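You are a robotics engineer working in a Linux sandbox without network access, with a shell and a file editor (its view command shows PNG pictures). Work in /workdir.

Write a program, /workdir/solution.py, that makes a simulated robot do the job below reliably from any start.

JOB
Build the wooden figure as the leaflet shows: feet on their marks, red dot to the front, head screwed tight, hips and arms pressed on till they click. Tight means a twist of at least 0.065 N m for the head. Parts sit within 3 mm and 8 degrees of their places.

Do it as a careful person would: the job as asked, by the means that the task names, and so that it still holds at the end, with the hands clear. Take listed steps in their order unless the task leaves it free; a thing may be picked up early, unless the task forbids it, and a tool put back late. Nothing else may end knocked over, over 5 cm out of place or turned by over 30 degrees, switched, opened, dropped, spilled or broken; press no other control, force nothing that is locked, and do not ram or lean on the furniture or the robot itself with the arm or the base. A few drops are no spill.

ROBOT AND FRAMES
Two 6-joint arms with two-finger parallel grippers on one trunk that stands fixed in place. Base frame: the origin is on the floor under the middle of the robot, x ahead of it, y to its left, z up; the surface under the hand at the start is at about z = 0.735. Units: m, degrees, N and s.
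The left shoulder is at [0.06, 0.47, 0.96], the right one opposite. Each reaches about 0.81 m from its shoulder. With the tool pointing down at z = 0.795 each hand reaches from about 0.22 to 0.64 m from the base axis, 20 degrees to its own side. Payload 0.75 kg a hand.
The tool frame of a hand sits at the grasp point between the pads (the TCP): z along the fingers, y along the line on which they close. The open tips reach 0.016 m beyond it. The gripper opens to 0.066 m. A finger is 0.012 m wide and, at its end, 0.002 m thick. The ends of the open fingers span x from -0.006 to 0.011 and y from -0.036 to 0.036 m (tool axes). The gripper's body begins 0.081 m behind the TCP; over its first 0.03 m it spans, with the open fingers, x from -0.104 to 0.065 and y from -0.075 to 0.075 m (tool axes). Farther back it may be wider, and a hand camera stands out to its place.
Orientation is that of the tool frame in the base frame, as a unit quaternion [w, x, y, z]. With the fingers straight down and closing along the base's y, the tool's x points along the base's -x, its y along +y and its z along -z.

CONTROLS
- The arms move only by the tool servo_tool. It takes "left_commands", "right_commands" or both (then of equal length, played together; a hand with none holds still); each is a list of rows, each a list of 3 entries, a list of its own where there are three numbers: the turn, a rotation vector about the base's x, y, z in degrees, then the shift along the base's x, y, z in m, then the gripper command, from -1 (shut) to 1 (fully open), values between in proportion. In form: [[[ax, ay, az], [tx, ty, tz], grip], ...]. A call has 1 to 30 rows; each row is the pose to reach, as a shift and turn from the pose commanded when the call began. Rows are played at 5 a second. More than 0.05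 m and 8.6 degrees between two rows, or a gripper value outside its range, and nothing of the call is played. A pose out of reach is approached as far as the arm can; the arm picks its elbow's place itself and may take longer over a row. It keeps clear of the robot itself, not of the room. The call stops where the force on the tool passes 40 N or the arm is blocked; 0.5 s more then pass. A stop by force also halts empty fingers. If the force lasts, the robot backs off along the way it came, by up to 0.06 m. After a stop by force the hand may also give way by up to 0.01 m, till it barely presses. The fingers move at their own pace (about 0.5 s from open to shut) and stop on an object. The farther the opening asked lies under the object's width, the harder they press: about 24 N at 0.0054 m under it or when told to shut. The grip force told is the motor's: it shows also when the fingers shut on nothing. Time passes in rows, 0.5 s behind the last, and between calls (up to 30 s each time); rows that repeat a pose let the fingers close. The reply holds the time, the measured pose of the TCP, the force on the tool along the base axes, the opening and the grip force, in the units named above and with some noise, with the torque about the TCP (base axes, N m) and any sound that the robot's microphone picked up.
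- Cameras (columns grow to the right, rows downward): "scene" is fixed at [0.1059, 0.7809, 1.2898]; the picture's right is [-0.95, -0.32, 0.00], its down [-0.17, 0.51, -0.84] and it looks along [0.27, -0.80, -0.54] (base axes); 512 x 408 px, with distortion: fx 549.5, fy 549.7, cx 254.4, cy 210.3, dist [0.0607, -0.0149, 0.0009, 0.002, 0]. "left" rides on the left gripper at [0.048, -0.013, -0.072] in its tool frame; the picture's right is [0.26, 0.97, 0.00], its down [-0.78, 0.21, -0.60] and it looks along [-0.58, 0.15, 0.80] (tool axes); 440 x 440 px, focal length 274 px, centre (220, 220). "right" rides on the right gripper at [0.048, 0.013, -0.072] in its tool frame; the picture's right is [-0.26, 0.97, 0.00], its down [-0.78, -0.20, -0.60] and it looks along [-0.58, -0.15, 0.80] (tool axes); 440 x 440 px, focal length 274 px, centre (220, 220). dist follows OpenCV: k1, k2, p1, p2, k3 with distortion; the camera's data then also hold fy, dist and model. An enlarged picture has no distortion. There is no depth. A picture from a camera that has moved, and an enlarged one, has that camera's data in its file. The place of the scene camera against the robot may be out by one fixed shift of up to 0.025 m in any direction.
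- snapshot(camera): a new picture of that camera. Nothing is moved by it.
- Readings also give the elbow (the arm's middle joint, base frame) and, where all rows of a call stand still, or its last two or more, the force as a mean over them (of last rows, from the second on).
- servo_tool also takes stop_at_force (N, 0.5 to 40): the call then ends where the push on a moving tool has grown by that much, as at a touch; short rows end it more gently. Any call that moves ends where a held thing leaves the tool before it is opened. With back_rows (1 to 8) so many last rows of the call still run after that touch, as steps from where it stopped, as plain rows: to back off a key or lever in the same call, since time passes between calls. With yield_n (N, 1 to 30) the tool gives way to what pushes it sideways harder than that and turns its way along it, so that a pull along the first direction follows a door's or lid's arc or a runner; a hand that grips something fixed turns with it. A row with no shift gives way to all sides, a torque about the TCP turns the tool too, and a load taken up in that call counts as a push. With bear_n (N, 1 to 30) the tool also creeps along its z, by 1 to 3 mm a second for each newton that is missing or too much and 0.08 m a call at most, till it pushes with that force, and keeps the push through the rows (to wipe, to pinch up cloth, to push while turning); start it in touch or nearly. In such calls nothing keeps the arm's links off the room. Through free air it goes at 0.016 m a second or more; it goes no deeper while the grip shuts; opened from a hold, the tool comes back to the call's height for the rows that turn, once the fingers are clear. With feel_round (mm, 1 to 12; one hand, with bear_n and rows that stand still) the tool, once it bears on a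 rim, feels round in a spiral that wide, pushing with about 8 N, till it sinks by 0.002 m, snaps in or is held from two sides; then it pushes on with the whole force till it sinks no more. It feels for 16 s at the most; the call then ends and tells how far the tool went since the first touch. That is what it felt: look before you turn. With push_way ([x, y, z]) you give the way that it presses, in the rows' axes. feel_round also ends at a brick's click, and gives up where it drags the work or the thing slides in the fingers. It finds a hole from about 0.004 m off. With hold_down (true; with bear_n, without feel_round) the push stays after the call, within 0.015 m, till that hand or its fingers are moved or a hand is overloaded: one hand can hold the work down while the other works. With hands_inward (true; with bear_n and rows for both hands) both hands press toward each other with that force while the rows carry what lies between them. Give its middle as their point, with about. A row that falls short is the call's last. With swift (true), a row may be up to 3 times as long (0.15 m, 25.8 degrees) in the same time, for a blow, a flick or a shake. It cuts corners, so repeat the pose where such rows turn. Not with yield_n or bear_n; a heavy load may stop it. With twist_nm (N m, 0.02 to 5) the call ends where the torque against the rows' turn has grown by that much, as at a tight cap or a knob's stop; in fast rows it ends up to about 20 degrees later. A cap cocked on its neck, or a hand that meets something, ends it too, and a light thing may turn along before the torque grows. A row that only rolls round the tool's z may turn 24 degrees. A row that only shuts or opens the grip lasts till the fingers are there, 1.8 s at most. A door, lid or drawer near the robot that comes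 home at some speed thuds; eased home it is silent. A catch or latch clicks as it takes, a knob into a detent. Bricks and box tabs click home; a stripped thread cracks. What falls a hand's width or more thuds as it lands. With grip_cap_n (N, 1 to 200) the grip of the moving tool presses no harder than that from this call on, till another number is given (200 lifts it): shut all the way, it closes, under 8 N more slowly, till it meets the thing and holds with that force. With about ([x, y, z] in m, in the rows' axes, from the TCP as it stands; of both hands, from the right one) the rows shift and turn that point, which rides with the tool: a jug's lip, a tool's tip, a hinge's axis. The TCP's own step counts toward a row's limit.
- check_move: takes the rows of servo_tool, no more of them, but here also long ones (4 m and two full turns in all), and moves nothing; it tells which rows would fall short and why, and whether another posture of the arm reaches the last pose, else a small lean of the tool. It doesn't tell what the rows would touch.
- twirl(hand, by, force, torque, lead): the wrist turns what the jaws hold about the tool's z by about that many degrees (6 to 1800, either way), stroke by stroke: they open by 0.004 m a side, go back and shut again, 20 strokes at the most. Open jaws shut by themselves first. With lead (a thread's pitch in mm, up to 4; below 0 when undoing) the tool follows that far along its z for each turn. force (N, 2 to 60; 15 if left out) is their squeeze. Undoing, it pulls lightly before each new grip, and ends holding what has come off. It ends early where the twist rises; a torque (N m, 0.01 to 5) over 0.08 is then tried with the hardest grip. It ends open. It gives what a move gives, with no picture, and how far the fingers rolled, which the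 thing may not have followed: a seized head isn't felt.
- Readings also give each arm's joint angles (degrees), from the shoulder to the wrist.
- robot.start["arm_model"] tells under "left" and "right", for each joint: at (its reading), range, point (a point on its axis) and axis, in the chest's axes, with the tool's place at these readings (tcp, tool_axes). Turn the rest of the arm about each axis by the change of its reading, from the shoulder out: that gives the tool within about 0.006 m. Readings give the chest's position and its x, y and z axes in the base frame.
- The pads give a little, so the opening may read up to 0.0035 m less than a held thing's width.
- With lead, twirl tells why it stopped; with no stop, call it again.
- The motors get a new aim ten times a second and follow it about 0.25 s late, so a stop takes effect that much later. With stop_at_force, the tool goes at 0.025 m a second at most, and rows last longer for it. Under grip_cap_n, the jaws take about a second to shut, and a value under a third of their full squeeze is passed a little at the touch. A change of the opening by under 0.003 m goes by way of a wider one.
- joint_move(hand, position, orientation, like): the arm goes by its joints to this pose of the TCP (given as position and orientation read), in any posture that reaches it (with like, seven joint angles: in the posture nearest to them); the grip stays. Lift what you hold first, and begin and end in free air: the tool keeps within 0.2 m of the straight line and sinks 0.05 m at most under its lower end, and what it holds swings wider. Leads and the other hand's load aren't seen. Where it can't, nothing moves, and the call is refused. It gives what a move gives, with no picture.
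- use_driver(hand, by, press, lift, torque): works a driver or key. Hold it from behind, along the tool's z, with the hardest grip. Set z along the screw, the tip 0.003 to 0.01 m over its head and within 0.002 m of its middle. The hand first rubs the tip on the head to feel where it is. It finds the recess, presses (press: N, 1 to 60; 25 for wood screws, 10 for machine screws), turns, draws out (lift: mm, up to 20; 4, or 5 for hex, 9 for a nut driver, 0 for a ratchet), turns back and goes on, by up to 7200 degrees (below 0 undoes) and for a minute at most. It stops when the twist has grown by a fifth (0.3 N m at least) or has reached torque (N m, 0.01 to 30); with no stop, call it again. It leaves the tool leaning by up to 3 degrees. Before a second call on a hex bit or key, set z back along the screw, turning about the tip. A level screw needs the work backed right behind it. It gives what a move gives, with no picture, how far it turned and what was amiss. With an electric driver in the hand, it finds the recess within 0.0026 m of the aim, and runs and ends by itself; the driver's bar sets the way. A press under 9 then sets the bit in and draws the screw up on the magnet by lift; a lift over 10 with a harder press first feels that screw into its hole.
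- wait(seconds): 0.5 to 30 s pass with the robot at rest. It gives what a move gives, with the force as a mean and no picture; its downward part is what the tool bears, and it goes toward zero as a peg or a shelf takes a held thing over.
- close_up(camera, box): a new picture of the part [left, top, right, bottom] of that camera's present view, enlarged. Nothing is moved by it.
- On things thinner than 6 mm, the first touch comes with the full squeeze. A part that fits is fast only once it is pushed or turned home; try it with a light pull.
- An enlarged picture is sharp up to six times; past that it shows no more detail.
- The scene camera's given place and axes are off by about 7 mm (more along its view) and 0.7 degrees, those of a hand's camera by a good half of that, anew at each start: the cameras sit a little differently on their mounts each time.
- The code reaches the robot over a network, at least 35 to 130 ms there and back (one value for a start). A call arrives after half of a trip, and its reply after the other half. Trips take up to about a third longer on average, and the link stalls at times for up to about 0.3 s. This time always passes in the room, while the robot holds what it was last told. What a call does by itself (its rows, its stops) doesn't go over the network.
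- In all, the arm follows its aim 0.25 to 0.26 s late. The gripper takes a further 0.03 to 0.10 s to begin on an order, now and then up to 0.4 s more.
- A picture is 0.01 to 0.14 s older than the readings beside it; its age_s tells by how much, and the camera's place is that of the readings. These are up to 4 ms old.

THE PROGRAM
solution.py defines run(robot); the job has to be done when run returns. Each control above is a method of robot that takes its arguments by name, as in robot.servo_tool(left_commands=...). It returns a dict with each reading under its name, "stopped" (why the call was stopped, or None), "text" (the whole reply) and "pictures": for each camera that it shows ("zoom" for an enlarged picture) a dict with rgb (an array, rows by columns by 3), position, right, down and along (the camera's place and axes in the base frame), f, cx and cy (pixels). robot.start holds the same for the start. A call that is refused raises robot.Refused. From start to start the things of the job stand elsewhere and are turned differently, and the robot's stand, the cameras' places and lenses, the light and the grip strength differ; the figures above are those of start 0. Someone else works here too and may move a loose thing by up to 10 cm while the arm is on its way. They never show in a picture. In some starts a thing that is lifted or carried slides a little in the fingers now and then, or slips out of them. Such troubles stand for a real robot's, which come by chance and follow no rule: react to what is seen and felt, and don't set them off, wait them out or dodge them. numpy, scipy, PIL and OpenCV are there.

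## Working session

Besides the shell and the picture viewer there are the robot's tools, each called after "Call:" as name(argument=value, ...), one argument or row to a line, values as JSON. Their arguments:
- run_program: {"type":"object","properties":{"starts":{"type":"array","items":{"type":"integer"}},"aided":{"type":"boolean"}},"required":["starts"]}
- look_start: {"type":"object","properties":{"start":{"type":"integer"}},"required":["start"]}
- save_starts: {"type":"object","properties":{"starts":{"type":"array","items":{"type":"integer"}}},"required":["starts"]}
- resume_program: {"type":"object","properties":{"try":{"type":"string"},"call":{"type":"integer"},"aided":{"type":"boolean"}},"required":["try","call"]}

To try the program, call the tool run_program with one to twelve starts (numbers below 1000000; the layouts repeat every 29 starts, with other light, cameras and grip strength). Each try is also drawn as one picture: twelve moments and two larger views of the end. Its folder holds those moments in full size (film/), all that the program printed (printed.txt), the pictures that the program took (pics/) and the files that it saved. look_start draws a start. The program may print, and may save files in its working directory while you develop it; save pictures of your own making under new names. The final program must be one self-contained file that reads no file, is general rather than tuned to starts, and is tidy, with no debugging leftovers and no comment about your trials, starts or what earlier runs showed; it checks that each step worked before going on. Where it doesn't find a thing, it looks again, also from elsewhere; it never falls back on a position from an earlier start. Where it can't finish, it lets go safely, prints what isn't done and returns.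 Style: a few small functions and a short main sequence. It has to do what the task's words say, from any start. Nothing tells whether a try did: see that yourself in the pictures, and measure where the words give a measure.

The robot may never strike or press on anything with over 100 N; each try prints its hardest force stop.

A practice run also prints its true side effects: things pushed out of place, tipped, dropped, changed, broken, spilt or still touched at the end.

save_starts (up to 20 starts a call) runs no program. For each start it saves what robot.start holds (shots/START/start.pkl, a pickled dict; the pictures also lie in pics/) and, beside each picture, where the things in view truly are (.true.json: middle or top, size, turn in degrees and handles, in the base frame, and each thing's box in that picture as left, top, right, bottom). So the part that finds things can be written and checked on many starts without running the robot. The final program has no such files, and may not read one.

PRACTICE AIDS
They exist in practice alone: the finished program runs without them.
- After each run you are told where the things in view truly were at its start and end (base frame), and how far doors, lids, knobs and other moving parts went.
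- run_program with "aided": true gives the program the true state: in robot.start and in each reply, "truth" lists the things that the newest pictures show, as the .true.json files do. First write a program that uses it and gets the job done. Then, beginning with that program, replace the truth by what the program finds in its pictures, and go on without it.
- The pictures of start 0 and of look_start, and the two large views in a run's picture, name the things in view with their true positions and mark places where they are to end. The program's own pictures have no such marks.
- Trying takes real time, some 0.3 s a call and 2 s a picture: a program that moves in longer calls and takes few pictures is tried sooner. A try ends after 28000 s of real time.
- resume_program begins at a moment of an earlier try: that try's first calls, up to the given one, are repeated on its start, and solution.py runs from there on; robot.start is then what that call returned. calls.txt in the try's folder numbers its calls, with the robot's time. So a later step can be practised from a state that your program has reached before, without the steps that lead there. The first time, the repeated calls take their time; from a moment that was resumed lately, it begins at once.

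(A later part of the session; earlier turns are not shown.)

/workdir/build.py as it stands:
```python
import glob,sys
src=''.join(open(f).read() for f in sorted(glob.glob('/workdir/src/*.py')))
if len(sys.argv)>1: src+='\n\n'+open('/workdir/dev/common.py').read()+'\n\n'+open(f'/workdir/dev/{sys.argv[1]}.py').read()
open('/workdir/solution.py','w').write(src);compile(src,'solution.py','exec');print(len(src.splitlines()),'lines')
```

Call:
resume_program(
  try="034_start36",
  call=207,
  aided=true,
)

```text
start 36: the program ran to its end; ended at 320 s after 10 calls; force stops 0; side effects: none; picture: runs/035_start36/film.png
truly, at the start (base frame, m): figure base middle [0.413, 0.067, 0.807], turned -88.0 degrees; shin with foot middle [0.447, 0.273, 0.775], turned -54.0 degrees; thigh middle [0.253, 0.106, 0.763], turned -35.0 degrees; shin with foot middle [0.516, 0.195, 0.763], turned 84.0 degrees; thigh middle [0.322, 0.318, 0.763], turned 147.0 degrees; waist ball middle [0.492, -0.177, 0.742], turned -46.0 degrees; chest piece middle [0.269, 0.039, 0.756], turned 40.0 degrees; neck middle [0.47, -0.097, 0.752], turned -173.0 degrees; hips with spine middle [0.319, -0.173, 0.786], turned -16.0 degrees; head middle [0.43, -0.141, 0.764], turned -119.0 degrees; hanging arm middle [0.286, 0.198, 0.742], turned -169.0 degrees; waving arm middle [0.311, -0.078, 0.742], turned -135.0 degrees; trunk parts board middle [0.474, -0.091, 0.749], turned -86.0 degrees; leg parts board middle [0.454, 0.252, 0.751], turned -89.0 degrees; leaflet middle [0.683, 0.075, 0.868], turned -91.0 degrees; yellow t-shirt middle [0.452, 0.469, 0.761], its own corners (two of the hem, then the upper outer ends) [[0.47, 0.461, 0.736], [0.436, 0.52, 0.736], [0.414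, 0.556, 0.74], [0.518, 0.396, 0.736]], the middle of its top edge [0.452, 0.584, 0.736], 24% lying open
truly, at the end (base frame, m): figure base middle [0.374, 0.079, 0.807], turned -90.0 degrees; shin with foot middle [0.278, -0.018, 0.763], turned -150.0 degrees; thigh middle [0.253, 0.106, 0.763], turned -35.0 degrees; shin with foot middle [0.516, 0.195, 0.763], turned 84.0 degrees; thigh middle [0.322, 0.318, 0.763], turned 147.0 degrees; waist ball middle [0.492, -0.177, 0.742], turned -46.0 degrees; chest piece middle [0.269, 0.039, 0.756], turned 40.0 degrees; neck middle [0.47, -0.097, 0.752], turned -173.0 degrees; hips with spine middle [0.319, -0.173, 0.786], turned -16.0 degrees; head middle [0.43, -0.141, 0.764], turned -119.0 degrees; hanging arm middle [0.286, 0.198, 0.742], turned -169.0 degrees; waving arm middle [0.311, -0.078, 0.742], turned -135.0 degrees; yellow t-shirt middle [0.452, 0.469, 0.761], its own corners (two of the hem, then the upper outer ends) [[0.47, 0.461, 0.736], [0.436, 0.52, 0.736], [0.414, 0.556, 0.74], [0.518, 0.396, 0.736]], the middle of its top edge [0.452, 0.584, 0.736], 24% lying open; leg parts board middle [0.454, 0.252, 0.751], turned -89.0 degrees
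CAPPED
```

Call:
resume_program(
  try="034_start73",
  call=907,
  aided=true,
)

```text
start 73: the program ran to its end; ended at 1658 s after 258 calls; force stops 0; side effects: none; picture: runs/036_start73/film.png
truly, at the start (base frame, m): figure base middle [0.433, -0.027, 0.807], turned 5.0 degrees; shin with foot middle [0.54, 0.231, 0.763], turned 5.0 degrees; thigh middle [0.55, 0.104, 0.775], turned -115.0 degrees; shin with foot middle [0.613, 0.205, 0.763], turned -70.0 degrees; thigh middle [0.597, -0.019, 0.763], turned 127.0 degrees; waist ball middle [0.652, -0.183, 0.742], turned 109.0 degrees; chest piece middle [0.584, -0.223, 0.768], turned -49.0 degrees; neck middle [0.343, -0.142, 0.74], turned 156.0 degrees; hips with spine middle [0.604, 0.031, 0.786], turned -12.0 degrees; head middle [0.506, -0.246, 0.764], turned -90.0 degrees; hanging arm middle [0.454, 0.114, 0.742], turned -171.0 degrees; waving arm middle [0.427, -0.194, 0.742], turned -127.0 degrees; leg parts board middle [0.59, 0.131, 0.751], turned -88.0 degrees; trunk parts board middle [0.56, -0.187, 0.749], turned -90.0 degrees; yellow t-shirt middle [0.552, 0.369, 0.761], its own corners (two of the hem, then the upper outer ends) [[0.57, 0.361, 0.736], [0.536, 0.419, 0.736], [0.514, 0.456, 0.74], [0.619, 0.296, 0.736]], the middle of its top edge [0.552, 0.484, 0.736], 24% lying open
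truly, at the end (base frame, m): figure base middle [0.385, 0.089, 0.807], turned -90.0 degrees; shin with foot middle [0.376, 0.102, 0.783], turned -93.0 degrees; thigh middle [0.385, 0.101, 0.839], turned -113.0 degrees; shin with foot middle [0.376, 0.075, 0.783], turned -88.0 degrees; thigh middle [0.385, 0.075, 0.839], turned 167.0 degrees; waist ball middle [0.385, 0.089, 0.902], turned 163.0 degrees; chest piece middle [0.386, 0.089, 0.93], turned -90.0 degrees; neck middle [0.386, 0.089, 0.957], turned 65.0 degrees; hips with spine middle [0.385, 0.089, 0.919], turned -90.0 degrees; head middle [0.385, 0.089, 0.979], turned 55.0 degrees; hanging arm middle [0.385, 0.137, 0.899], turned -90.0 degrees; waving arm middle [0.386, 0.018, 0.965], turned -90.0 degrees; yellow t-shirt middle [0.552, 0.369, 0.761], its own corners (two of the hem, then the upper outer ends) [[0.57, 0.361, 0.736], [0.536, 0.419, 0.736], [0.514, 0.456, 0.74], [0.619, 0.296, 0.736]], the middle of its top edge [0.552, 0.484, 0.736], 24% lying open
The figure is built.
```

```bash
cd /workdir && python3 build.py && python3 tmp/unused.py; awk 'length>120{print FILENAME": "FNR}' solution.py; grep -n "#" solution.py | cut -c1-170; grep -n -i "trial\|start \|debug\|open(\|pickle\|truth\|print(" solution.py | cut -c1-170
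```

```text
2325 lines
undefined set()
236 functions; longest [(45, 'fit'), (30, 'visible_edges'), (30, 'route'), (30, 'find_edges'), (28, 'identify'), (26, 'observer_post'), (26, 'inspect'), (25, 'measure')]
19:# ---------------------------------------------------------------- geometry
151:# ---------------------------------------------------------------- shapes, as convex lumps (sizes in mm)
153:# An outline of a material is not traced where it lies over one of the materials listed with it.
285:# ---------------------------------------------------------------- fitting shapes to pictures
534:# ---------------------------------------------------------------- the robot
712:# ---------------------------------------------------------------- the table top, and moving clear of it
792:# A part, what it goes onto, its place in the figure (mm), and how far it slides down from the tip that it meets.
1000:# ---------------------------------------------------------------- finding the base and calibrating the arms on it
1180:# ---------------------------------------------------------------- surveying the table
1285:# ---------------------------------------------------------------- telling which part rests where, and how
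1539:# ---------------------------------------------------------------- choosing grasps and viewpoints
1543:# Where the fingers meet a part (mm), the frame in which they point down at no lean, their azimuths in it, the width
1544:# between them, how far their tips reach past that place, a penalty (from 1 on, the grip only serves on the table),
1545:# and how far they may lean. Leaning fingers let the base's two rods twist out of them, but not a single rod.
1584:# Tool poses in a part's frame, as the hand comes to it and as the shut fingers have squared it.
1849:# ---------------------------------------------------------------- picking parts up and putting them on
2231:# ---------------------------------------------------------------- the job
415:    t = -start / np.where(abs(rate) < 1e-9, 1e-9, rate)
495:    x = np.zeros(len(sigma)) if start is None else np.array(start, float)
660:        start = self.tool_at(q)
870:    def reopen(self, step):
1426:    def trial(thing):
1432:            trial(flipped(guess, axis))
1433:        trial(guess)
1436:        trial(pivoted(thing, twist(np.r_[RANDOM.normal(0, 0.011 / np.ptp(thing.skin, axis=0).max(), 3), 0, 0, 0])))
1440:        trial(best)
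1709:    hand, thing, start = plan.hand, plan.thing, plan.thing.pose @ plan.grasp
2215:    trial = False
2217:        angle, step = (rad(40), 4) if trial else (rad(160) - hand.q[5], 18)
2219:        if firm and trial:
2221:        trial = firm
2258:    fitting.thing = world.reopen(fitting.step)
2267:        world.reopen(next(step for step in STEPS if step.name == "chest"))
2316:            print("Setback:", trouble)
2325:    print("Not done: " + ", ".join(left) if left else "The figure is built.")
```

```bash
cd /workdir && cat src/g_survey.py; sed -n 1,150p src/g_xidentify.py
```

```text
# ---------------------------------------------------------------- surveying the table

CELL = 0.003
MAP = plane((0.15, -0.45), (0.9, 0.7), CELL, TABLE)


def covering_views(world, hands, points, count):
    """(hand, pose, points shown from a new side) for views that show the points from as many sides as may be."""
    options, sights = [], []
    for hand in hands:
        azimuth, lean, roll, distance = RANDOM.uniform((-40, -30, -50, 0.22), (130, 30, 50, 0.34), (1500, 4)).T
        turns = tool_turn(azimuth * SIDE[hand.side], lean, roll)
        poses = hand.aimed(RANDOM.choice(points, 1500), turns, distance, 14.0)
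        q, reach = hand.solve(poses)
        poses, q = poses[reach > rad(10)], q[reach > rad(10)]
        poses = poses[world.room().clearance(hand, q, FULL_OPENING) > 0.025]
        eyes, X = (poses @ hand.mount)[:, None, :3, 3] - points, apply(inv(poses @ hand.mount), points)
        u, v = X[..., 0] / X[..., 2], X[..., 1] / X[..., 2]
        shown = (X[..., 2] > 0) & (abs(u) < np.clip(0.36 - 0.25 * v, 0, 0.7) + 0.4 * (v < -0.2)) & (abs(v) < 0.68)
        worth = shown * ~behind_stand(eyes + points, -eyes) * np.minimum(0.35 / norm(X, axis=2), 1) ** 2
        options += [(hand, pose) for pose in poses]
        sights.append(np.dstack([unit(eyes), worth]).astype(np.float32))
    sights, chosen = np.concatenate(sights), []
    novelty, seen = np.ones(sights.shape[:2]), np.zeros(len(points))
    while len(chosen) < min(count, len(options)) and seen.min() < 4.5:
        k = (sights[..., 3] * novelty / (1 + seen) ** 2).sum(1).argmax()
        new = (sights[k, :, 3] * novelty[k] > 0.3) & (seen < 4.5)
        novelty[:, new] = np.minimum(novelty, norm(sights[..., :3] - sights[k, :, :3], axis=2) / 0.7)[:, new]
        seen += sights[k, :, 3] * new
        chosen.append((*options[k], points[new]))
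    return sorted(chosen, key=lambda option: (option[0].side, option[0].solve(option[1])[0][5]))


def visit(world, posts):
    """Takes the hands to their posts one after the other, and yields each hand and its points there."""
    for hand, pose, points in posts:
        travel_home(world, hand.other)
        set_opening(world, hand, FULL_OPENING)
        travel(world, hand, pose, 0.02)
        yield hand, points


def votes(views, places):
    """In how many views each place looks like wood, table, board, paper and cloth."""
    return np.moveaxis(sum(sample(view.layers, view.pixels(places)) / np.float32(100) for view in views), -1, 0)


def rectangle(half, x, y):
    """A pattern in the map's cells that fills the ranges x and y."""
    u, v = np.mgrid[-half:half + 1, -half:half + 1] * CELL
    return soft(np.minimum(u - x[0], x[1] - u) / CELL) * soft(np.minimum(v - y[0], y[1] - v) / CELL)


def under(points):
    """The cells of the map under the convex hull of the points."""
    mask = np.zeros(MAP.shape[:2], np.uint8)
    paint(mask, (points - MAP[0, 0])[:, 1::-1] / CELL)
    return mask > 0


def map_table(world, views):
    """Finds the leaflet, the boards and the cloth, and with them the height of the ground on which parts can be."""
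    wood, blue, brown, paper, cloth = votes(views, MAP)
    pattern = rectangle(80, (-0.015, 0.03), (-0.225, 0.225)) - 2 * rectangle(80, (0, 0.03), (-0.21, 0.21))
    leaflet = best_match((blue - paper) / (blue + paper + brown + 1), MAP, pattern, range(-90, 91))[1]
    covered = ndimage.binary_closing(cloth > 0.7 + 4 * (blue + brown) + wood, iterations=5)
    covered |= under(apply(leaflet, LEAFLET.points))
    table = ndimage.binary_opening(blue > 1 + paper, iterations=6)
    disc, ground = under(apply(world.base, SHAPES["base"][3].points)), np.full(table.shape, TABLE)
    points, places = [thinned(apply(leaflet, LEAFLET.skin), 0.005)], MAP + (BOARD - TABLE) * UP
    _, blue, brown, paper, _ = votes(views, places)
    for shape in BOARDS:
        a, b, _ = shape[0].points.max(0)
        pattern = 2 * rectangle(45, (-a, a), (-b, b)) - rectangle(45, (-a - 0.02, a + 0.02), (-b - 0.02, b + 0.02))
        pose = best_match((brown - blue) / (brown + blue + paper + 1) * (ground == TABLE) * ~disc, places, pattern,
                          deg(heading(leaflet[:, 0])) + np.arange(-135, -45, 2))[1]
        ground[under(apply(pose, shape[0].points))] = BOARD
        points.append(apply(pose, skin_of(shape)))
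    for places in (MAP[::2, ::2] + height * UP for height in np.arange(0.004, 0.085, 0.007)):
        _, blue, brown, paper, cloth = votes(views, places)
        points.append(places[cloth > 0.7 + 4 * (blue + brown + paper)])
    free = ndimage.binary_erosion(under(MAP[table | disc | (ground > TABLE)]) & ~covered, iterations=2)
    world.fixed, world.ground = np.vstack(points), np.where(free, ground, np.nan)


def wooden_spots(world, views):
    """The places on the ground at which something wooden rests that is not yet known."""
    ground = np.where(under(apply(world.base, SHAPES["base"][3].points)), DISC, np.nan_to_num(world.ground))
    places, found = np.dstack([MAP[..., :2], ground]), np.zeros(ground.shape, bool)
    known = cKDTree(np.vstack([thing.skin for thing in world.figure[1:] + world.loose] + [[0, 0, 0]]))
    for height in (0.006, 0.022, 0.036):
        wood, blue, brown, paper, cloth = votes(views, places + height * UP)
        wooden = (wood > 1.7 + 2 * blue + brown + 0.5 * (paper + cloth)) & np.isfinite(world.ground)
        wooden[wooden] = known.query(places[wooden] + height * UP)[0] > 0.008 + 0.4 * height
        found |= ndimage.binary_opening(wooden, np.ones((2, 2)))
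    labels, count = ndimage.label(ndimage.binary_dilation(found, iterations=2), np.ones((3, 3)))
    spots = []
    for group in (found & (labels == k + 1) for k in range(count)):
        cores, count = ndimage.label(ndimage.binary_erosion(group, iterations=3))
        for cells in [group] + [cores == k + 1 for k in range(count if count > 1 else 0)]:
            if all(norm(places[cells].mean(0) - spot) > 0.008 for spot in spots):
                spots.append(places[cells].mean(0))
    return np.reshape(spots, (-1, 3))


# ---------------------------------------------------------------- telling which part rests where, and how

REVERSIBLE = ("waist", "neck")
COMPASS = np.float32(rings([(0, 1)], count=16)[:, :2])


@cache
def key_points(name):
    """The middle of a part's wood, and about it: its outermost points, points all over it, and points on its metal."""
    wood, metal = (np.vstack([lump.skin for lump in SHAPES[name] if lump.kind == kind] + [np.zeros((0, 3))])
                   for kind in ("wood", "metal"))
    groups = thinned(wood[(wood @ ball(1).T).argmax(0)], 0.002), thinned(wood, 0.012), thinned(metal, 0.012)
    return wood.mean(0), *(np.float32(points - wood.mean(0)) for points in groups)


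def likeness(images, name, poses):
    """How well a part with its middle at each of the poses explains the wood and the thin things in the pictures."""
    score = 0
    for view, wood, thin, blur in images:
        seen = np.float32(inv(view.camera) @ poses)
        corners, skin, metal = (view.project(apply(seen, points)) for points in key_points(name)[1:])
        rim = np.take_along_axis(corners, (COMPASS @ np.float32(corners).transpose(0, 2, 1)).argmax(2)[..., None], 1)
        edge = sample(wood, rim - blur * COMPASS) - sample(wood, rim + blur * COMPASS)
        score += edge.mean(1) + 0.5 * sample(wood, skin).mean(1)
        score += sample(thin, metal).mean(1) if metal.size else 0
    return score


def thin_things(view, scale):
    """Where a picture with so many pixels to the metre shows something as thin as a rod."""
    detail = cv2.absdiff(view.rgb, cv2.medianBlur(view.rgb, int(0.016 * scale) | 1)).max(2)
    return soft(detail / 25 - 0.8) * ~view.masked


def guesses(views, spot, names):
    """For each kind of part the pose at a spot that looks likeliest, bred from random ones."""
    scales, stages = [view.f / norm(view.camera[:3, 3] - spot) for view in views], []
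    thins = list(map(thin_things, views, scales))
    for size, keep in ((0.004, 40), (0.003, 30), (0.002, 20), (0.0015, 12), (0.001, 8), (0.001, 1)):
        stages.append((size, keep, [(view, *(cv2.GaussianBlur(np.float32(image), (0, 0), size * scale)
                                             for image in (view.woodenness / 100, thin)), size * scale)
                                    for view, thin, scale in zip(views, thins, scales)]))
    for name in names:
        middle, corners, _, metal = key_points(name)
        tilt = RANDOM.choice([0, 20, 40, 60, 90, 90, 90, 180], 1000)
        roll = RANDOM.integers(0, 12, 1000) * 30
        if name.endswith("arm"):
            tilt[200:], roll[200:] = 90, roll[200:] // 180 * 180
        poses = spin(2, RANDOM.uniform(0, 7, 1000)) @ spin(0, rad(tilt)) @ spin(2, rad(roll))
        lift = np.outer(-apply(poses, corners)[..., 2].min(1), UP)
        poses = placed(poses, spot + lift + RANDOM.normal(0, [0.004, 0.004, 0], (1000, 3)))
        for size, keep, images in stages:
            best = poses[np.argsort(-likeness(images, name, poses))[:keep]]
            steps = RANDOM.normal(0, [size / 4 / np.vstack([corners, metal]).std()] * 3 + [size / 2] * 3, (240, 6))
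            poses = np.array([*best, *map(nudge, itertools.cycle(best), steps)])
        yield Thing(name, best[0] @ shift(*-middle))


def pivoted(thing, turn):
    """The same part, turned about the middle of its wood; the turn is given in its own axes."""
    middle = shift(*key_points(thing.name)[0])
    return Thing(thing.name, thing.pose @ middle @ turn @ inv(middle))


def flipped(thing, axis):
    return pivoted(thing, spin(axis, np.pi))


def explained(views, thing, others=()):
    """The area of wood, less that of other things, which a part covers in the pictures beside some other parts."""
    total = 0.0
    for view in views:
        mask = np.zeros(view.size[::-1], np.uint8)
        for part in (thing, *others):
            for X in (apply(inv(view.camera) @ part.pose, lump.points) for lump in part.shape if lump.kind == "wood"):
                if X[:, 2].min() > 0.01:
                    paint(mask, view.project(X), int(part is thing))
        total += view.woodenness[mask > 0].sum() * (norm(view.camera[:3, 3] - thing.middle) / view.f) ** 2
    return total


def share(support):
    """The share of an outline that was found in the pictures."""
    good, total = np.sum(support, 0)
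    return good / max(total, 25)


def shifted_scene(views, things, slips):
    """The bodies in each view, with each camera shifted across its line of sight by two of the slips."""
    return [view.bodies(things, view.camera @ shift(*slip, 0)) for view, slip in zip(views, slips.reshape(-1, 2))]


def refine(world, views, thing, spread, reaches):
    """Fits a part's pose to pictures, which may each be shifted a little; gives the share of its outline found."""
    centre, around = shift(*thing.middle), world.background([thing])

    def moved(x):
        return nudge(centre, x) @ inv(centre) @ thing.pose

    def scene(x):
        return shifted_scene(views, [(thing.shape, moved(x))] + around, x[6:])

    result = fit(views, scene, np.r_[spread, [0.001 if views[1:] else 1e-6] * 2 * len(views)], reaches)
    thing.pose = moved(result.x)
    return share([support[0] for support in result.support])


def dot_evidence(views, chest):
    """Above 0 where the pictures show the red dot on the chest's front, below 0 where they show that it is not."""
    patch, seen = apply(chest.pose, box((-0.002, 0, 0.002), (0.0145,), (0.0245, 0.0267, 0.029))), [0.0]
    for view in views:
        if unit(view.camera[:3, 3] - patch[4]) @ chest.pose[:3, 1] > 0.3 and view.sees(patch[4]):
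            seen.append(sample(view.classes("red", "wood"), view.pixels(patch[None])).mean((0, 1)) @ [3, -1])
    return sum(seen)


def dot_balance(views, chest):
    return dot_evidence(views, chest) - dot_evidence(views, flipped(chest, 2))


def toe_turn(views, shin, others=()):
    """The turn about its own axis that lays a shin's foot best over the wood in the pictures."""
    angles = rad(np.arange(-180, 180, 5))
    return max(angles, key=lambda angle: explained(views, Thing("shin", shin.pose @ spin(2, angle)), others))


def rested(thing, down):
    """The part as it rests on the ground, on the face that bears it best of those that look about that way."""
    middle = key_points(thing.name)[0]
    faces = ConvexHull(np.vstack([lump.points for lump in thing.shape]) - middle).equations
    *normal, depth = faces[np.where(faces[:, :3] @ down > np.cos(rad(15)), faces[:, 3], -1).argmax()]
    axis = np.cross(normal, -thing.pose[2, :3])
    thing = pivoted(thing, twist(np.r_[unit(axis) * np.arctan2(norm(axis), -thing.pose[2, :3] @ normal), 0, 0, 0]))
    lowest = apply(thing.pose, middle)[2] + depth
    return Thing(thing.name, raised(thing.pose, min((floor - lowest for floor in (TABLE, BOARD, DISC)), key=abs)))


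def identify(world, views, spot, names):
    """The part that suits a spot best, and the share of its outline that is found."""
    found, reaches = {}, [0.006, 0.004, 0.003, 0.002, 0.001, 0.0007]

    def trial(thing):
        if max(found.values(), default=0) < 0.68:
            found[thing] = refine(world, views, thing, [0.15] * 3 + [0.004] * 3, reaches)

    for guess in sorted(guesses(views, spot, names), key=lambda thing: -explained(views, thing))[:3]:
        for axis in {"head": [0], "thigh": [0], "hips": [0], "chest": [0, 1]}.get(guess.name, []):
            trial(flipped(guess, axis))
```

```bash
cd /workdir && sed -i 's/\btrial\b/consider/g' src/g_xidentify.py && sed -i 's/\btrial\b/proving/g' src/i_handle.py && python3 build.py && python3 tmp/unused.py && awk 'length>120{print FILENAME": "FNR}' solution.py; grep -n "consider\|proving" solution.py | cut -c1-140; cp solution.py bak/final_037.py; cp -r src bak/ctx12_final037
```

```text
2325 lines
undefined set()
236 functions; longest [(45, 'fit'), (30, 'visible_edges'), (30, 'route'), (30, 'find_edges'), (28, 'identify'), (26, 'observer_post'), (26, 'inspect'), (25, 'measure')]
1426:    def consider(thing):
1432:            consider(flipped(guess, axis))
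1433:        consider(guess)
1436:        consider(pivoted(thing, twist(np.r_[RANDOM.normal(0, 0.011 / np.ptp(thing.skin, axis=0).max(), 3), 0, 0, 0])))
1440:        consider(best)
2215:    proving = False
2217:        angle, step = (rad(40), 4) if proving else (rad(160) - hand.q[5], 18)
2219:        if firm and proving:
2221:        proving = firm
```

Call:
run_program(
  starts=[1001,1002,1003,1004,1005,1006,1007,1008],
)

```text
start 1001: the program ran to its end; ended at 1577 s after 1091 calls; force stops 0; side effects: none; picture: runs/037_start1001/film.png
truly, at the start (base frame, m): figure base middle [0.433, -0.027, 0.807], turned 5.0 degrees; shin with foot middle [0.54, 0.231, 0.763], turned 5.0 degrees; thigh middle [0.55, 0.104, 0.775], turned -115.0 degrees; shin with foot middle [0.613, 0.205, 0.763], turned -70.0 degrees; thigh middle [0.597, -0.019, 0.763], turned 127.0 degrees; waist ball middle [0.652, -0.183, 0.742], turned 109.0 degrees; chest piece middle [0.584, -0.223, 0.768], turned -49.0 degrees; hips with spine middle [0.604, 0.031, 0.786], turned -12.0 degrees; head middle [0.506, -0.246, 0.764], turned -90.0 degrees; hanging arm middle [0.454, 0.114, 0.742], turned -171.0 degrees; waving arm middle [0.427, -0.194, 0.742], turned -127.0 degrees; trunk parts board middle [0.56, -0.187, 0.749], turned -90.0 degrees; leg parts board middle [0.59, 0.131, 0.751], turned -88.0 degrees; yellow t-shirt middle [0.552, 0.369, 0.761], its own corners (two of the hem, then the upper outer ends) [[0.57, 0.361, 0.736], [0.536, 0.419, 0.736], [0.514, 0.456, 0.74], [0.619, 0.296, 0.736]], the middle of its top edge [0.552, 0.484, 0.736], 24% lying open
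truly, at the end (base frame, m): figure base middle [0.379, 0.096, 0.807], turned -89.0 degrees; shin with foot middle [0.37, 0.083, 0.783], turned -88.0 degrees; thigh middle [0.379, 0.109, 0.839], turned -110.0 degrees; shin with foot middle [0.37, 0.109, 0.783], turned -89.0 degrees; thigh middle [0.38, 0.083, 0.839], turned -175.0 degrees; waist ball middle [0.38, 0.096, 0.902], turned 167.0 degrees; chest piece middle [0.379, 0.096, 0.93], turned -88.0 degrees; neck middle [0.379, 0.096, 0.957], turned -117.0 degrees; hips with spine middle [0.379, 0.096, 0.919], turned -88.0 degrees; head middle [0.379, 0.096, 0.979], turned 106.0 degrees; hanging arm middle [0.377, 0.144, 0.899], turned -88.0 degrees; waving arm middle [0.381, 0.025, 0.965], turned -88.0 degrees; yellow t-shirt middle [0.552, 0.369, 0.761], its own corners (two of the hem, then the upper outer ends) [[0.57, 0.361, 0.736], [0.536, 0.419, 0.736], [0.514, 0.456, 0.74], [0.619, 0.296, 0.736]], the middle of its top edge [0.552, 0.484, 0.736], 24% lying open
Setback: the shin is not on the figure as it should be
Setback: there is no way to bring the waist to the figure
Setback: the head does not rest as it was put down
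The figure is built.

start 1002: the program ran to its end; ended at 1122 s after 804 calls; force stops 0; side effects: none; picture: runs/037_start1002/film.png
truly, at the start (base frame, m): figure base middle [0.433, 0.138, 0.807], turned -95.0 degrees; shin with foot middle [0.552, 0.18, 0.763], turned -132.0 degrees; thigh middle [0.643, 0.339, 0.763], turned 121.0 degrees; shin with foot middle [0.296, 0.137, 0.763], turned 158.0 degrees; thigh middle [0.596, 0.07, 0.763], turned -63.0 degrees; waist ball middle [0.302, 0.042, 0.742], turned 94.0 degrees; chest piece middle [0.552, -0.002, 0.768], turned 107.0 degrees; neck middle [0.543, 0.114, 0.74], turned 142.0 degrees; hips with spine middle [0.562, -0.101, 0.798], turned -91.0 degrees; head middle [0.507, -0.105, 0.764], turned -86.0 degrees; hanging arm middle [0.378, 0.291, 0.742], turned -173.0 degrees; waving arm middle [0.344, -0.045, 0.742], turned -129.0 degrees; trunk parts board middle [0.54, -0.053, 0.749], turned -86.0 degrees; leg parts board middle [0.51, 0.285, 0.751], turned -90.0 degrees; yellow t-shirt middle [0.502, 0.519, 0.761], its own corners (two of the hem, then the upper outer ends) [[0.52, 0.511, 0.736], [0.486, 0.57, 0.736], [0.464, 0.606, 0.74], [0.568, 0.446, 0.736]], the middle of its top edge [0.502, 0.634, 0.736], 24% lying open; leaflet middle [0.743, 0.087, 0.868], turned -88.0 degrees
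truly, at the end (base frame, m): figure base middle [0.38, 0.074, 0.807], turned -88.0 degrees; shin with foot middle [0.372, 0.06, 0.783], turned -90.0 degrees; thigh middle [0.379, 0.087, 0.839], turned 70.0 degrees; shin with foot middle [0.37, 0.086, 0.783], turned -86.0 degrees; thigh middle [0.38, 0.06, 0.839], turned -92.0 degrees; waist ball middle [0.38, 0.074, 0.902], turned 22.0 degrees; chest piece middle [0.38, 0.074, 0.93], turned -87.0 degrees; neck middle [0.38, 0.074, 0.957], turned 109.0 degrees; hips with spine middle [0.38, 0.074, 0.919], turned -87.0 degrees; head middle [0.38, 0.074, 0.979], turned -91.0 degrees; hanging arm middle [0.378, 0.122, 0.899], turned -89.0 degrees; waving arm middle [0.383, 0.003, 0.965], turned -88.0 degrees; leg parts board middle [0.51, 0.285, 0.751], turned -90.0 degrees; yellow t-shirt middle [0.502, 0.519, 0.761], its own corners (two of the hem, then the upper outer ends) [[0.52, 0.511, 0.736], [0.486, 0.57, 0.736], [0.464, 0.606, 0.74], [0.568, 0.446, 0.736]], the middle of its top edge [0.502, 0.634, 0.736], 24% lying open
The figure is built.

start 1003: the program ran to its end; ended at 1081 s after 832 calls; force stops 0; side effects: none; picture: runs/037_start1003/film.png
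truly, at the start (base frame, m): figure base middle [0.358, 0.009, 0.807], turned 5.0 degrees; shin with foot middle [0.597, 0.053, 0.763], turned 120.0 degrees; thigh middle [0.572, 0.098, 0.763], turned 162.0 degrees; shin with foot middle [0.504, 0.22, 0.775], turned 20.0 degrees; thigh middle [0.297, 0.141, 0.763], turned 121.0 degrees; waist ball middle [0.464, -0.124, 0.754], turned 27.0 degrees; chest piece middle [0.404, -0.22, 0.756], turned -170.0 degrees; neck middle [0.512, 0.028, 0.74], turned -180.0 degrees; hips with spine middle [0.588, -0.229, 0.786], turned 167.0 degrees; head middle [0.474, -0.187, 0.764], turned -90.0 degrees; hanging arm middle [0.379, 0.224, 0.742], turned -148.0 degrees; waving arm middle [0.352, -0.127, 0.742], turned -124.0 degrees; trunk parts board middle [0.51, -0.137, 0.749], turned -90.0 degrees; leg parts board middle [0.528, 0.224, 0.751], turned -92.0 degrees; yellow t-shirt middle [0.502, 0.419, 0.761], its own corners (two of the hem, then the upper outer ends) [[0.52, 0.411, 0.736], [0.486, 0.469, 0.736], [0.464, 0.506, 0.74], [0.569, 0.346, 0.736]], the middle of its top edge [0.502, 0.534, 0.736], 24% lying open
truly, at the end (base frame, m): figure base middle [0.359, 0.063, 0.807], turned -89.0 degrees; shin with foot middle [0.351, 0.051, 0.783], turned -88.0 degrees; thigh middle [0.36, 0.051, 0.839], turned 113.0 degrees; shin with foot middle [0.35, 0.076, 0.783], turned -90.0 degrees; thigh middle [0.359, 0.076, 0.839], turned 10.0 degrees; waist ball middle [0.36, 0.064, 0.902], turned 142.0 degrees; chest piece middle [0.36, 0.064, 0.93], turned -88.0 degrees; neck middle [0.36, 0.063, 0.957], turned -143.0 degrees; hips with spine middle [0.359, 0.063, 0.919], turned -88.0 degrees; head middle [0.359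, 0.063, 0.979], turned 73.0 degrees; hanging arm middle [0.357, 0.111, 0.899], turned -84.0 degrees; waving arm middle [0.362, -0.007, 0.965], turned -88.0 degrees; yellow t-shirt middle [0.502, 0.419, 0.761], its own corners (two of the hem, then the upper outer ends) [[0.52, 0.411, 0.736], [0.486, 0.469, 0.736], [0.464, 0.506, 0.74], [0.569, 0.346, 0.736]], the middle of its top edge [0.502, 0.534, 0.736], 24% lying open; leg parts board middle [0.528, 0.224, 0.751], turned -92.0 degrees
Setback: the base has been moved
The figure is built.

start 1004: the program ran to its end; ended at 1501 s after 1061 calls; force stops 0; side effects: none; picture: runs/037_start1004/film.png
truly, at the start (base frame, m): figure base middle [0.469, 0.085, 0.807], turned -169.0 degrees; shin with foot middle [0.262, 0.084, 0.763], turned -131.0 degrees; thigh middle [0.416, 0.303, 0.763], turned -119.0 degrees; shin with foot middle [0.541, 0.284, 0.763], turned -56.0 degrees; thigh middle [0.474, 0.201, 0.775], turned -112.0 degrees; waist ball middle [0.265, 0.032, 0.742], turned 130.0 degrees; chest piece middle [0.483, -0.044, 0.768], turned -9.0 degrees; neck middle [0.354, 0.112, 0.74], turned -148.0 degrees; hips with spine middle [0.586, -0.116, 0.781], turned 73.0 degrees; head middle [0.441, -0.102, 0.764], turned 28.0 degrees; hanging arm middle [0.304, 0.205, 0.742], turned 171.0 degrees; waving arm middle [0.291, -0.096, 0.742], turned -117.0 degrees; trunk parts board middle [0.46, -0.087, 0.749], turned -90.0 degrees; leg parts board middle [0.452, 0.227, 0.751], turned -92.0 degrees; yellow t-shirt middle [0.452, 0.469, 0.761], its own corners (two of the hem, then the upper outer ends) [[0.47, 0.461, 0.736], [0.436, 0.52, 0.736], [0.414, 0.556, 0.74], [0.518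, 0.396, 0.736]], the middle of its top edge [0.452, 0.584, 0.736], 24% lying open; leaflet middle [0.679, 0.021, 0.868], turned -90.0 degrees
truly, at the end (base frame, m): figure base middle [0.358, 0.056, 0.807], turned -92.0 degrees; shin with foot middle [0.349, 0.044, 0.783], turned -93.0 degrees; thigh middle [0.359, 0.069, 0.839], turned 156.0 degrees; shin with foot middle [0.35, 0.069, 0.783], turned -88.0 degrees; thigh middle [0.358, 0.044, 0.839], turned -159.0 degrees; waist ball middle [0.358, 0.056, 0.902], turned 75.0 degrees; chest piece middle [0.358, 0.056, 0.93], turned -93.0 degrees; neck middle [0.358, 0.056, 0.957], turned 77.0 degrees; hips with spine middle [0.358, 0.056, 0.919], turned 87.0 degrees; head middle [0.358, 0.056, 0.979], turned -154.0 degrees; hanging arm middle [0.36, 0.104, 0.899], turned -89.0 degrees; waving arm middle [0.357, -0.015, 0.965], turned -89.0 degrees; yellow t-shirt middle [0.452, 0.469, 0.761], its own corners (two of the hem, then the upper outer ends) [[0.47, 0.461, 0.736], [0.436, 0.52, 0.736], [0.414, 0.556, 0.74], [0.518, 0.396, 0.736]], the middle of its top edge [0.452, 0.584, 0.736], 24% lying open; leg parts board middle [0.452, 0.227, 0.751], turned -92.0 degrees
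Setback: the fingers did not get hold of the hips
Setback: the fingers did not get hold of the hips
Setback: the hips is not in the fingers as it should be
The figure is built.

start 1005: the program ran to its end; ended at 1081 s after 813 calls; force stops 0; side effects: none; picture: runs/037_start1005/film.png
truly, at the start (base frame, m): figure base middle [0.385, -0.015, 0.807], turned -90.0 degrees; shin with foot middle [0.45, 0.06, 0.743], turned 52.0 degrees; thigh middle [0.265, -0.014, 0.763], turned 70.0 degrees; shin with foot middle [0.38, 0.07, 0.743], turned 41.0 degrees; thigh middle [0.384, 0.239, 0.763], turned 176.0 degrees; waist ball middle [0.506, -0.151, 0.754], turned 173.0 degrees; chest piece middle [0.512, 0.025, 0.756], turned -103.0 degrees; neck middle [0.43, -0.293, 0.74], turned -61.0 degrees; hips with spine middle [0.555, -0.051, 0.786], turned -172.0 degrees; head middle [0.435, -0.236, 0.764], turned -86.0 degrees; hanging arm middle [0.299, 0.14, 0.742], turned -155.0 degrees; waving arm middle [0.309, -0.206, 0.742], turned -122.0 degrees; leg parts board middle [0.458, 0.154, 0.751], turned -84.0 degrees; yellow t-shirt middle [0.452, 0.369, 0.761], its own corners (two of the hem, then the upper outer ends) [[0.47, 0.361, 0.736], [0.436, 0.419, 0.736], [0.414, 0.456, 0.74], [0.519, 0.296, 0.736]], the middle of its top edge [0.452, 0.484, 0.736], 24% lying open; trunk parts board middle [0.467, -0.184, 0.749], turned -86.0 degrees
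truly, at the end (base frame, m): figure base middle [0.338, -0.048, 0.807], turned -89.0 degrees; shin with foot middle [0.33, -0.061, 0.783], turned -89.0 degrees; thigh middle [0.338, -0.035, 0.839], turned 96.0 degrees; shin with foot middle [0.329, -0.035, 0.783], turned -90.0 degrees; thigh middle [0.339, -0.061, 0.839], turned 39.0 degrees; waist ball middle [0.339, -0.049, 0.902], turned -160.0 degrees; chest piece middle [0.339, -0.048, 0.93], turned -86.0 degrees; neck middle [0.339, -0.049, 0.957], turned -142.0 degrees; hips with spine middle [0.338, -0.048, 0.919], turned -86.0 degrees; head middle [0.338, -0.048, 0.979], turned 99.0 degrees; hanging arm middle [0.335, -0.001, 0.899], turned -86.0 degrees; waving arm middle [0.342, -0.119, 0.965], turned -89.0 degrees; yellow t-shirt middle [0.452, 0.369, 0.761], its own corners (two of the hem, then the upper outer ends) [[0.47, 0.361, 0.736], [0.436, 0.419, 0.736], [0.414, 0.456, 0.74], [0.519, 0.296, 0.736]], the middle of its top edge [0.452, 0.484, 0.736], 24% lying open; trunk parts board middle [0.466, -0.185, 0.749], turned -85.0 degrees; leg parts board middle [0.458, 0.154, 0.751], turned -84.0 degrees
The figure is built.

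start 1006: the program ran to its end; ended at 1081 s after 809 calls; force stops 0; side effects: none; picture: runs/037_start1006/film.png
truly, at the start (base frame, m): figure base middle [0.384, 0.08, 0.807], turned -87.0 degrees; shin with foot middle [0.355, 0.328, 0.763], turned 34.0 degrees; thigh middle [0.463, 0.304, 0.763], turned -118.0 degrees; shin with foot middle [0.545, 0.299, 0.763], turned -140.0 degrees; thigh middle [0.548, 0.18, 0.763], turned 36.0 degrees; waist ball middle [0.48, 0.137, 0.742], turned -104.0 degrees; chest piece middle [0.52, 0.072, 0.756], turned -18.0 degrees; neck middle [0.503, -0.195, 0.74], turned 107.0 degrees; hips with spine middle [0.451, -0.186, 0.786], turned -126.0 degrees; head middle [0.441, -0.101, 0.764], turned 133.0 degrees; hanging arm middle [0.319, 0.236, 0.742], turned 180.0 degrees; waving arm middle [0.303, -0.077, 0.742], turned -145.0 degrees; leg parts board middle [0.46, 0.235, 0.751], turned -90.0 degrees; trunk parts board middle [0.482, -0.085, 0.749], turned -84.0 degrees; yellow t-shirt middle [0.452, 0.469, 0.761], its own corners (two of the hem, then the upper outer ends) [[0.47, 0.461, 0.736], [0.436, 0.519, 0.736], [0.414, 0.556, 0.74], [0.519, 0.396, 0.736]], the middle of its top edge [0.452, 0.584, 0.736], 24% lying open; leaflet middle [0.685, 0.036, 0.868], turned -92.0 degrees
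truly, at the end (base frame, m): figure base middle [0.343, 0.057, 0.807], turned -90.0 degrees; shin with foot middle [0.334, 0.07, 0.783], turned -93.0 degrees; thigh middle [0.342, 0.07, 0.839], turned 142.0 degrees; shin with foot middle [0.334, 0.044, 0.783], turned -90.0 degrees; thigh middle [0.343, 0.044, 0.839], turned -22.0 degrees; waist ball middle [0.343, 0.057, 0.902], turned -169.0 degrees; chest piece middle [0.342, 0.058, 0.93], turned -89.0 degrees; neck middle [0.342, 0.057, 0.957], turned -161.0 degrees; hips with spine middle [0.343, 0.057, 0.919], turned -90.0 degrees; head middle [0.343, 0.057, 0.979], turned 53.0 degrees; hanging arm middle [0.341, 0.105, 0.899], turned -88.0 degrees; waving arm middle [0.343, -0.013, 0.965], turned -90.0 degrees; yellow t-shirt middle [0.452, 0.469, 0.761], its own corners (two of the hem, then the upper outer ends) [[0.47, 0.461, 0.736], [0.436, 0.519, 0.736], [0.414, 0.556, 0.74], [0.519, 0.396, 0.736]], the middle of its top edge [0.452, 0.584, 0.736], 24% lying open; leg parts board middle [0.46, 0.235, 0.751], turned -90.0 degrees
The figure is built.

start 1007: the program ran to its end; ended at 1119 s after 840 calls; force stops 0; side effects: none; picture: runs/037_start1007/film.png
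truly, at the start (base frame, m): figure base middle [0.474, 0.0, 0.807], turned -135.0 degrees; shin with foot middle [0.531, -0.151, 0.763], turned -129.0 degrees; thigh middle [0.637, 0.165, 0.763], turned 45.0 degrees; shin with foot middle [0.369, 0.039, 0.763], turned 62.0 degrees; thigh middle [0.524, -0.085, 0.763], turned -89.0 degrees; waist ball middle [0.407, -0.303, 0.742], turned -49.0 degrees; chest piece middle [0.494, -0.213, 0.756], turned -159.0 degrees; neck middle [0.58, -0.136, 0.74], turned -136.0 degrees; hips with spine middle [0.415, -0.182, 0.798], turned 37.0 degrees; head middle [0.337, -0.193, 0.764], turned 34.0 degrees; hanging arm middle [0.53, 0.154, 0.742], turned 131.0 degrees; waving arm middle [0.316, -0.054, 0.742], turned -156.0 degrees; leaflet middle [0.66, -0.243, 0.868], turned -135.0 degrees; trunk parts board middle [0.405, -0.175, 0.749], turned -135.0 degrees; leg parts board middle [0.633, 0.053, 0.751], turned -135.0 degrees
truly, at the end (base frame, m): figure base middle [0.316, -0.033, 0.807], turned -88.0 degrees; shin with foot middle [0.308, -0.046, 0.783], turned -88.0 degrees; thigh middle [0.316, -0.046, 0.839], turned -21.0 degrees; shin with foot middle [0.307, -0.02, 0.783], turned -89.0 degrees; thigh middle [0.316, -0.021, 0.839], turned -50.0 degrees; waist ball middle [0.316, -0.033, 0.902], turned 110.0 degrees; chest piece middle [0.316, -0.034, 0.93], turned -89.0 degrees; neck middle [0.316, -0.034, 0.957], turned -133.0 degrees; hips with spine middle [0.316, -0.033, 0.919], turned 90.0 degrees; head middle [0.316, -0.033, 0.979], turned -145.0 degrees; hanging arm middle [0.315, 0.014, 0.899], turned -87.0 degrees; waving arm middle [0.318, -0.105, 0.965], turned -88.0 degrees; trunk parts board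 middle [0.405, -0.175, 0.749], turned -135.0 degrees
The figure is built.

start 1008: the program ran to its end; ended at 994 s after 736 calls; force stops 0; side effects: none; picture: runs/037_start1008/film.png
truly, at the start (base frame, m): figure base middle [0.373, 0.081, 0.807], turned -85.0 degrees; shin with foot middle [0.27, 0.079, 0.763], turned 164.0 degrees; thigh middle [0.492, 0.148, 0.763], turned -83.0 degrees; shin with foot middle [0.504, 0.052, 0.763], turned -119.0 degrees; thigh middle [0.493, 0.307, 0.763], turned -45.0 degrees; waist ball middle [0.479, -0.18, 0.742], turned 9.0 degrees; chest piece middle [0.516, -0.127, 0.768], turned 168.0 degrees; neck middle [0.528, 0.111, 0.74], turned 67.0 degrees; hips with spine middle [0.347, -0.186, 0.786], turned -18.0 degrees; head middle [0.424, -0.137, 0.764], turned -90.0 degrees; hanging arm middle [0.316, 0.245, 0.742], turned -166.0 degrees; waving arm middle [0.308, -0.102, 0.742], turned -149.0 degrees; leg parts board middle [0.46, 0.235, 0.751], turned -90.0 degrees; trunk parts board middle [0.46, -0.087, 0.749], turned -90.0 degrees; leaflet middle [0.69, 0.066, 0.868], turned -90.0 degrees; yellow t-shirt middle [0.452, 0.469, 0.761], its own corners (two of the hem, then the upper outer ends) [[0.47, 0.461, 0.736], [0.436, 0.519, 0.736], [0.414, 0.556, 0.74], [0.519, 0.396, 0.736]], the middle of its top edge [0.452, 0.584, 0.736], 24% lying open
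truly, at the end (base frame, m): figure base middle [0.378, 0.083, 0.807], turned -84.0 degrees; shin with foot middle [0.368, 0.095, 0.783], turned -82.0 degrees; thigh middle [0.38, 0.071, 0.839], turned -150.0 degrees; shin with foot middle [0.371, 0.07, 0.783], turned -86.0 degrees; thigh middle [0.377, 0.096, 0.839], turned -32.0 degrees; waist ball middle [0.378, 0.083, 0.902], turned 13.0 degrees; chest piece middle [0.378, 0.083, 0.93], turned -84.0 degrees; neck middle [0.379, 0.083, 0.957], turned -9.0 degrees; hips with spine middle [0.378, 0.083, 0.919], turned -83.0 degrees; head middle [0.378, 0.083, 0.979], turned -13.0 degrees; hanging arm middle [0.373, 0.131, 0.899], turned -84.0 degrees; waving arm middle [0.387, 0.013, 0.965], turned -83.0 degrees; yellow t-shirt middle [0.452, 0.469, 0.761], its own corners (two of the hem, then the upper outer ends) [[0.47, 0.461, 0.736], [0.436, 0.519, 0.736], [0.414, 0.556, 0.74], [0.519, 0.396, 0.736]], the middle of its top edge [0.452, 0.584, 0.736], 24% lying open; leg parts board middle [0.46, 0.235, 0.751], turned -90.0 degrees
The figure is built.
```

```bash
cd /workdir && cmp solution.py bak/final_037.py && echo same && wc -l solution.py && ls runs | tail -12
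```

```text
same
2325 solution.py
034_start57
034_start73
035_start36
036_start73
037_start1001
037_start1002
037_start1003
037_start1004
037_start1005
037_start1006
037_start1007
037_start1008
```

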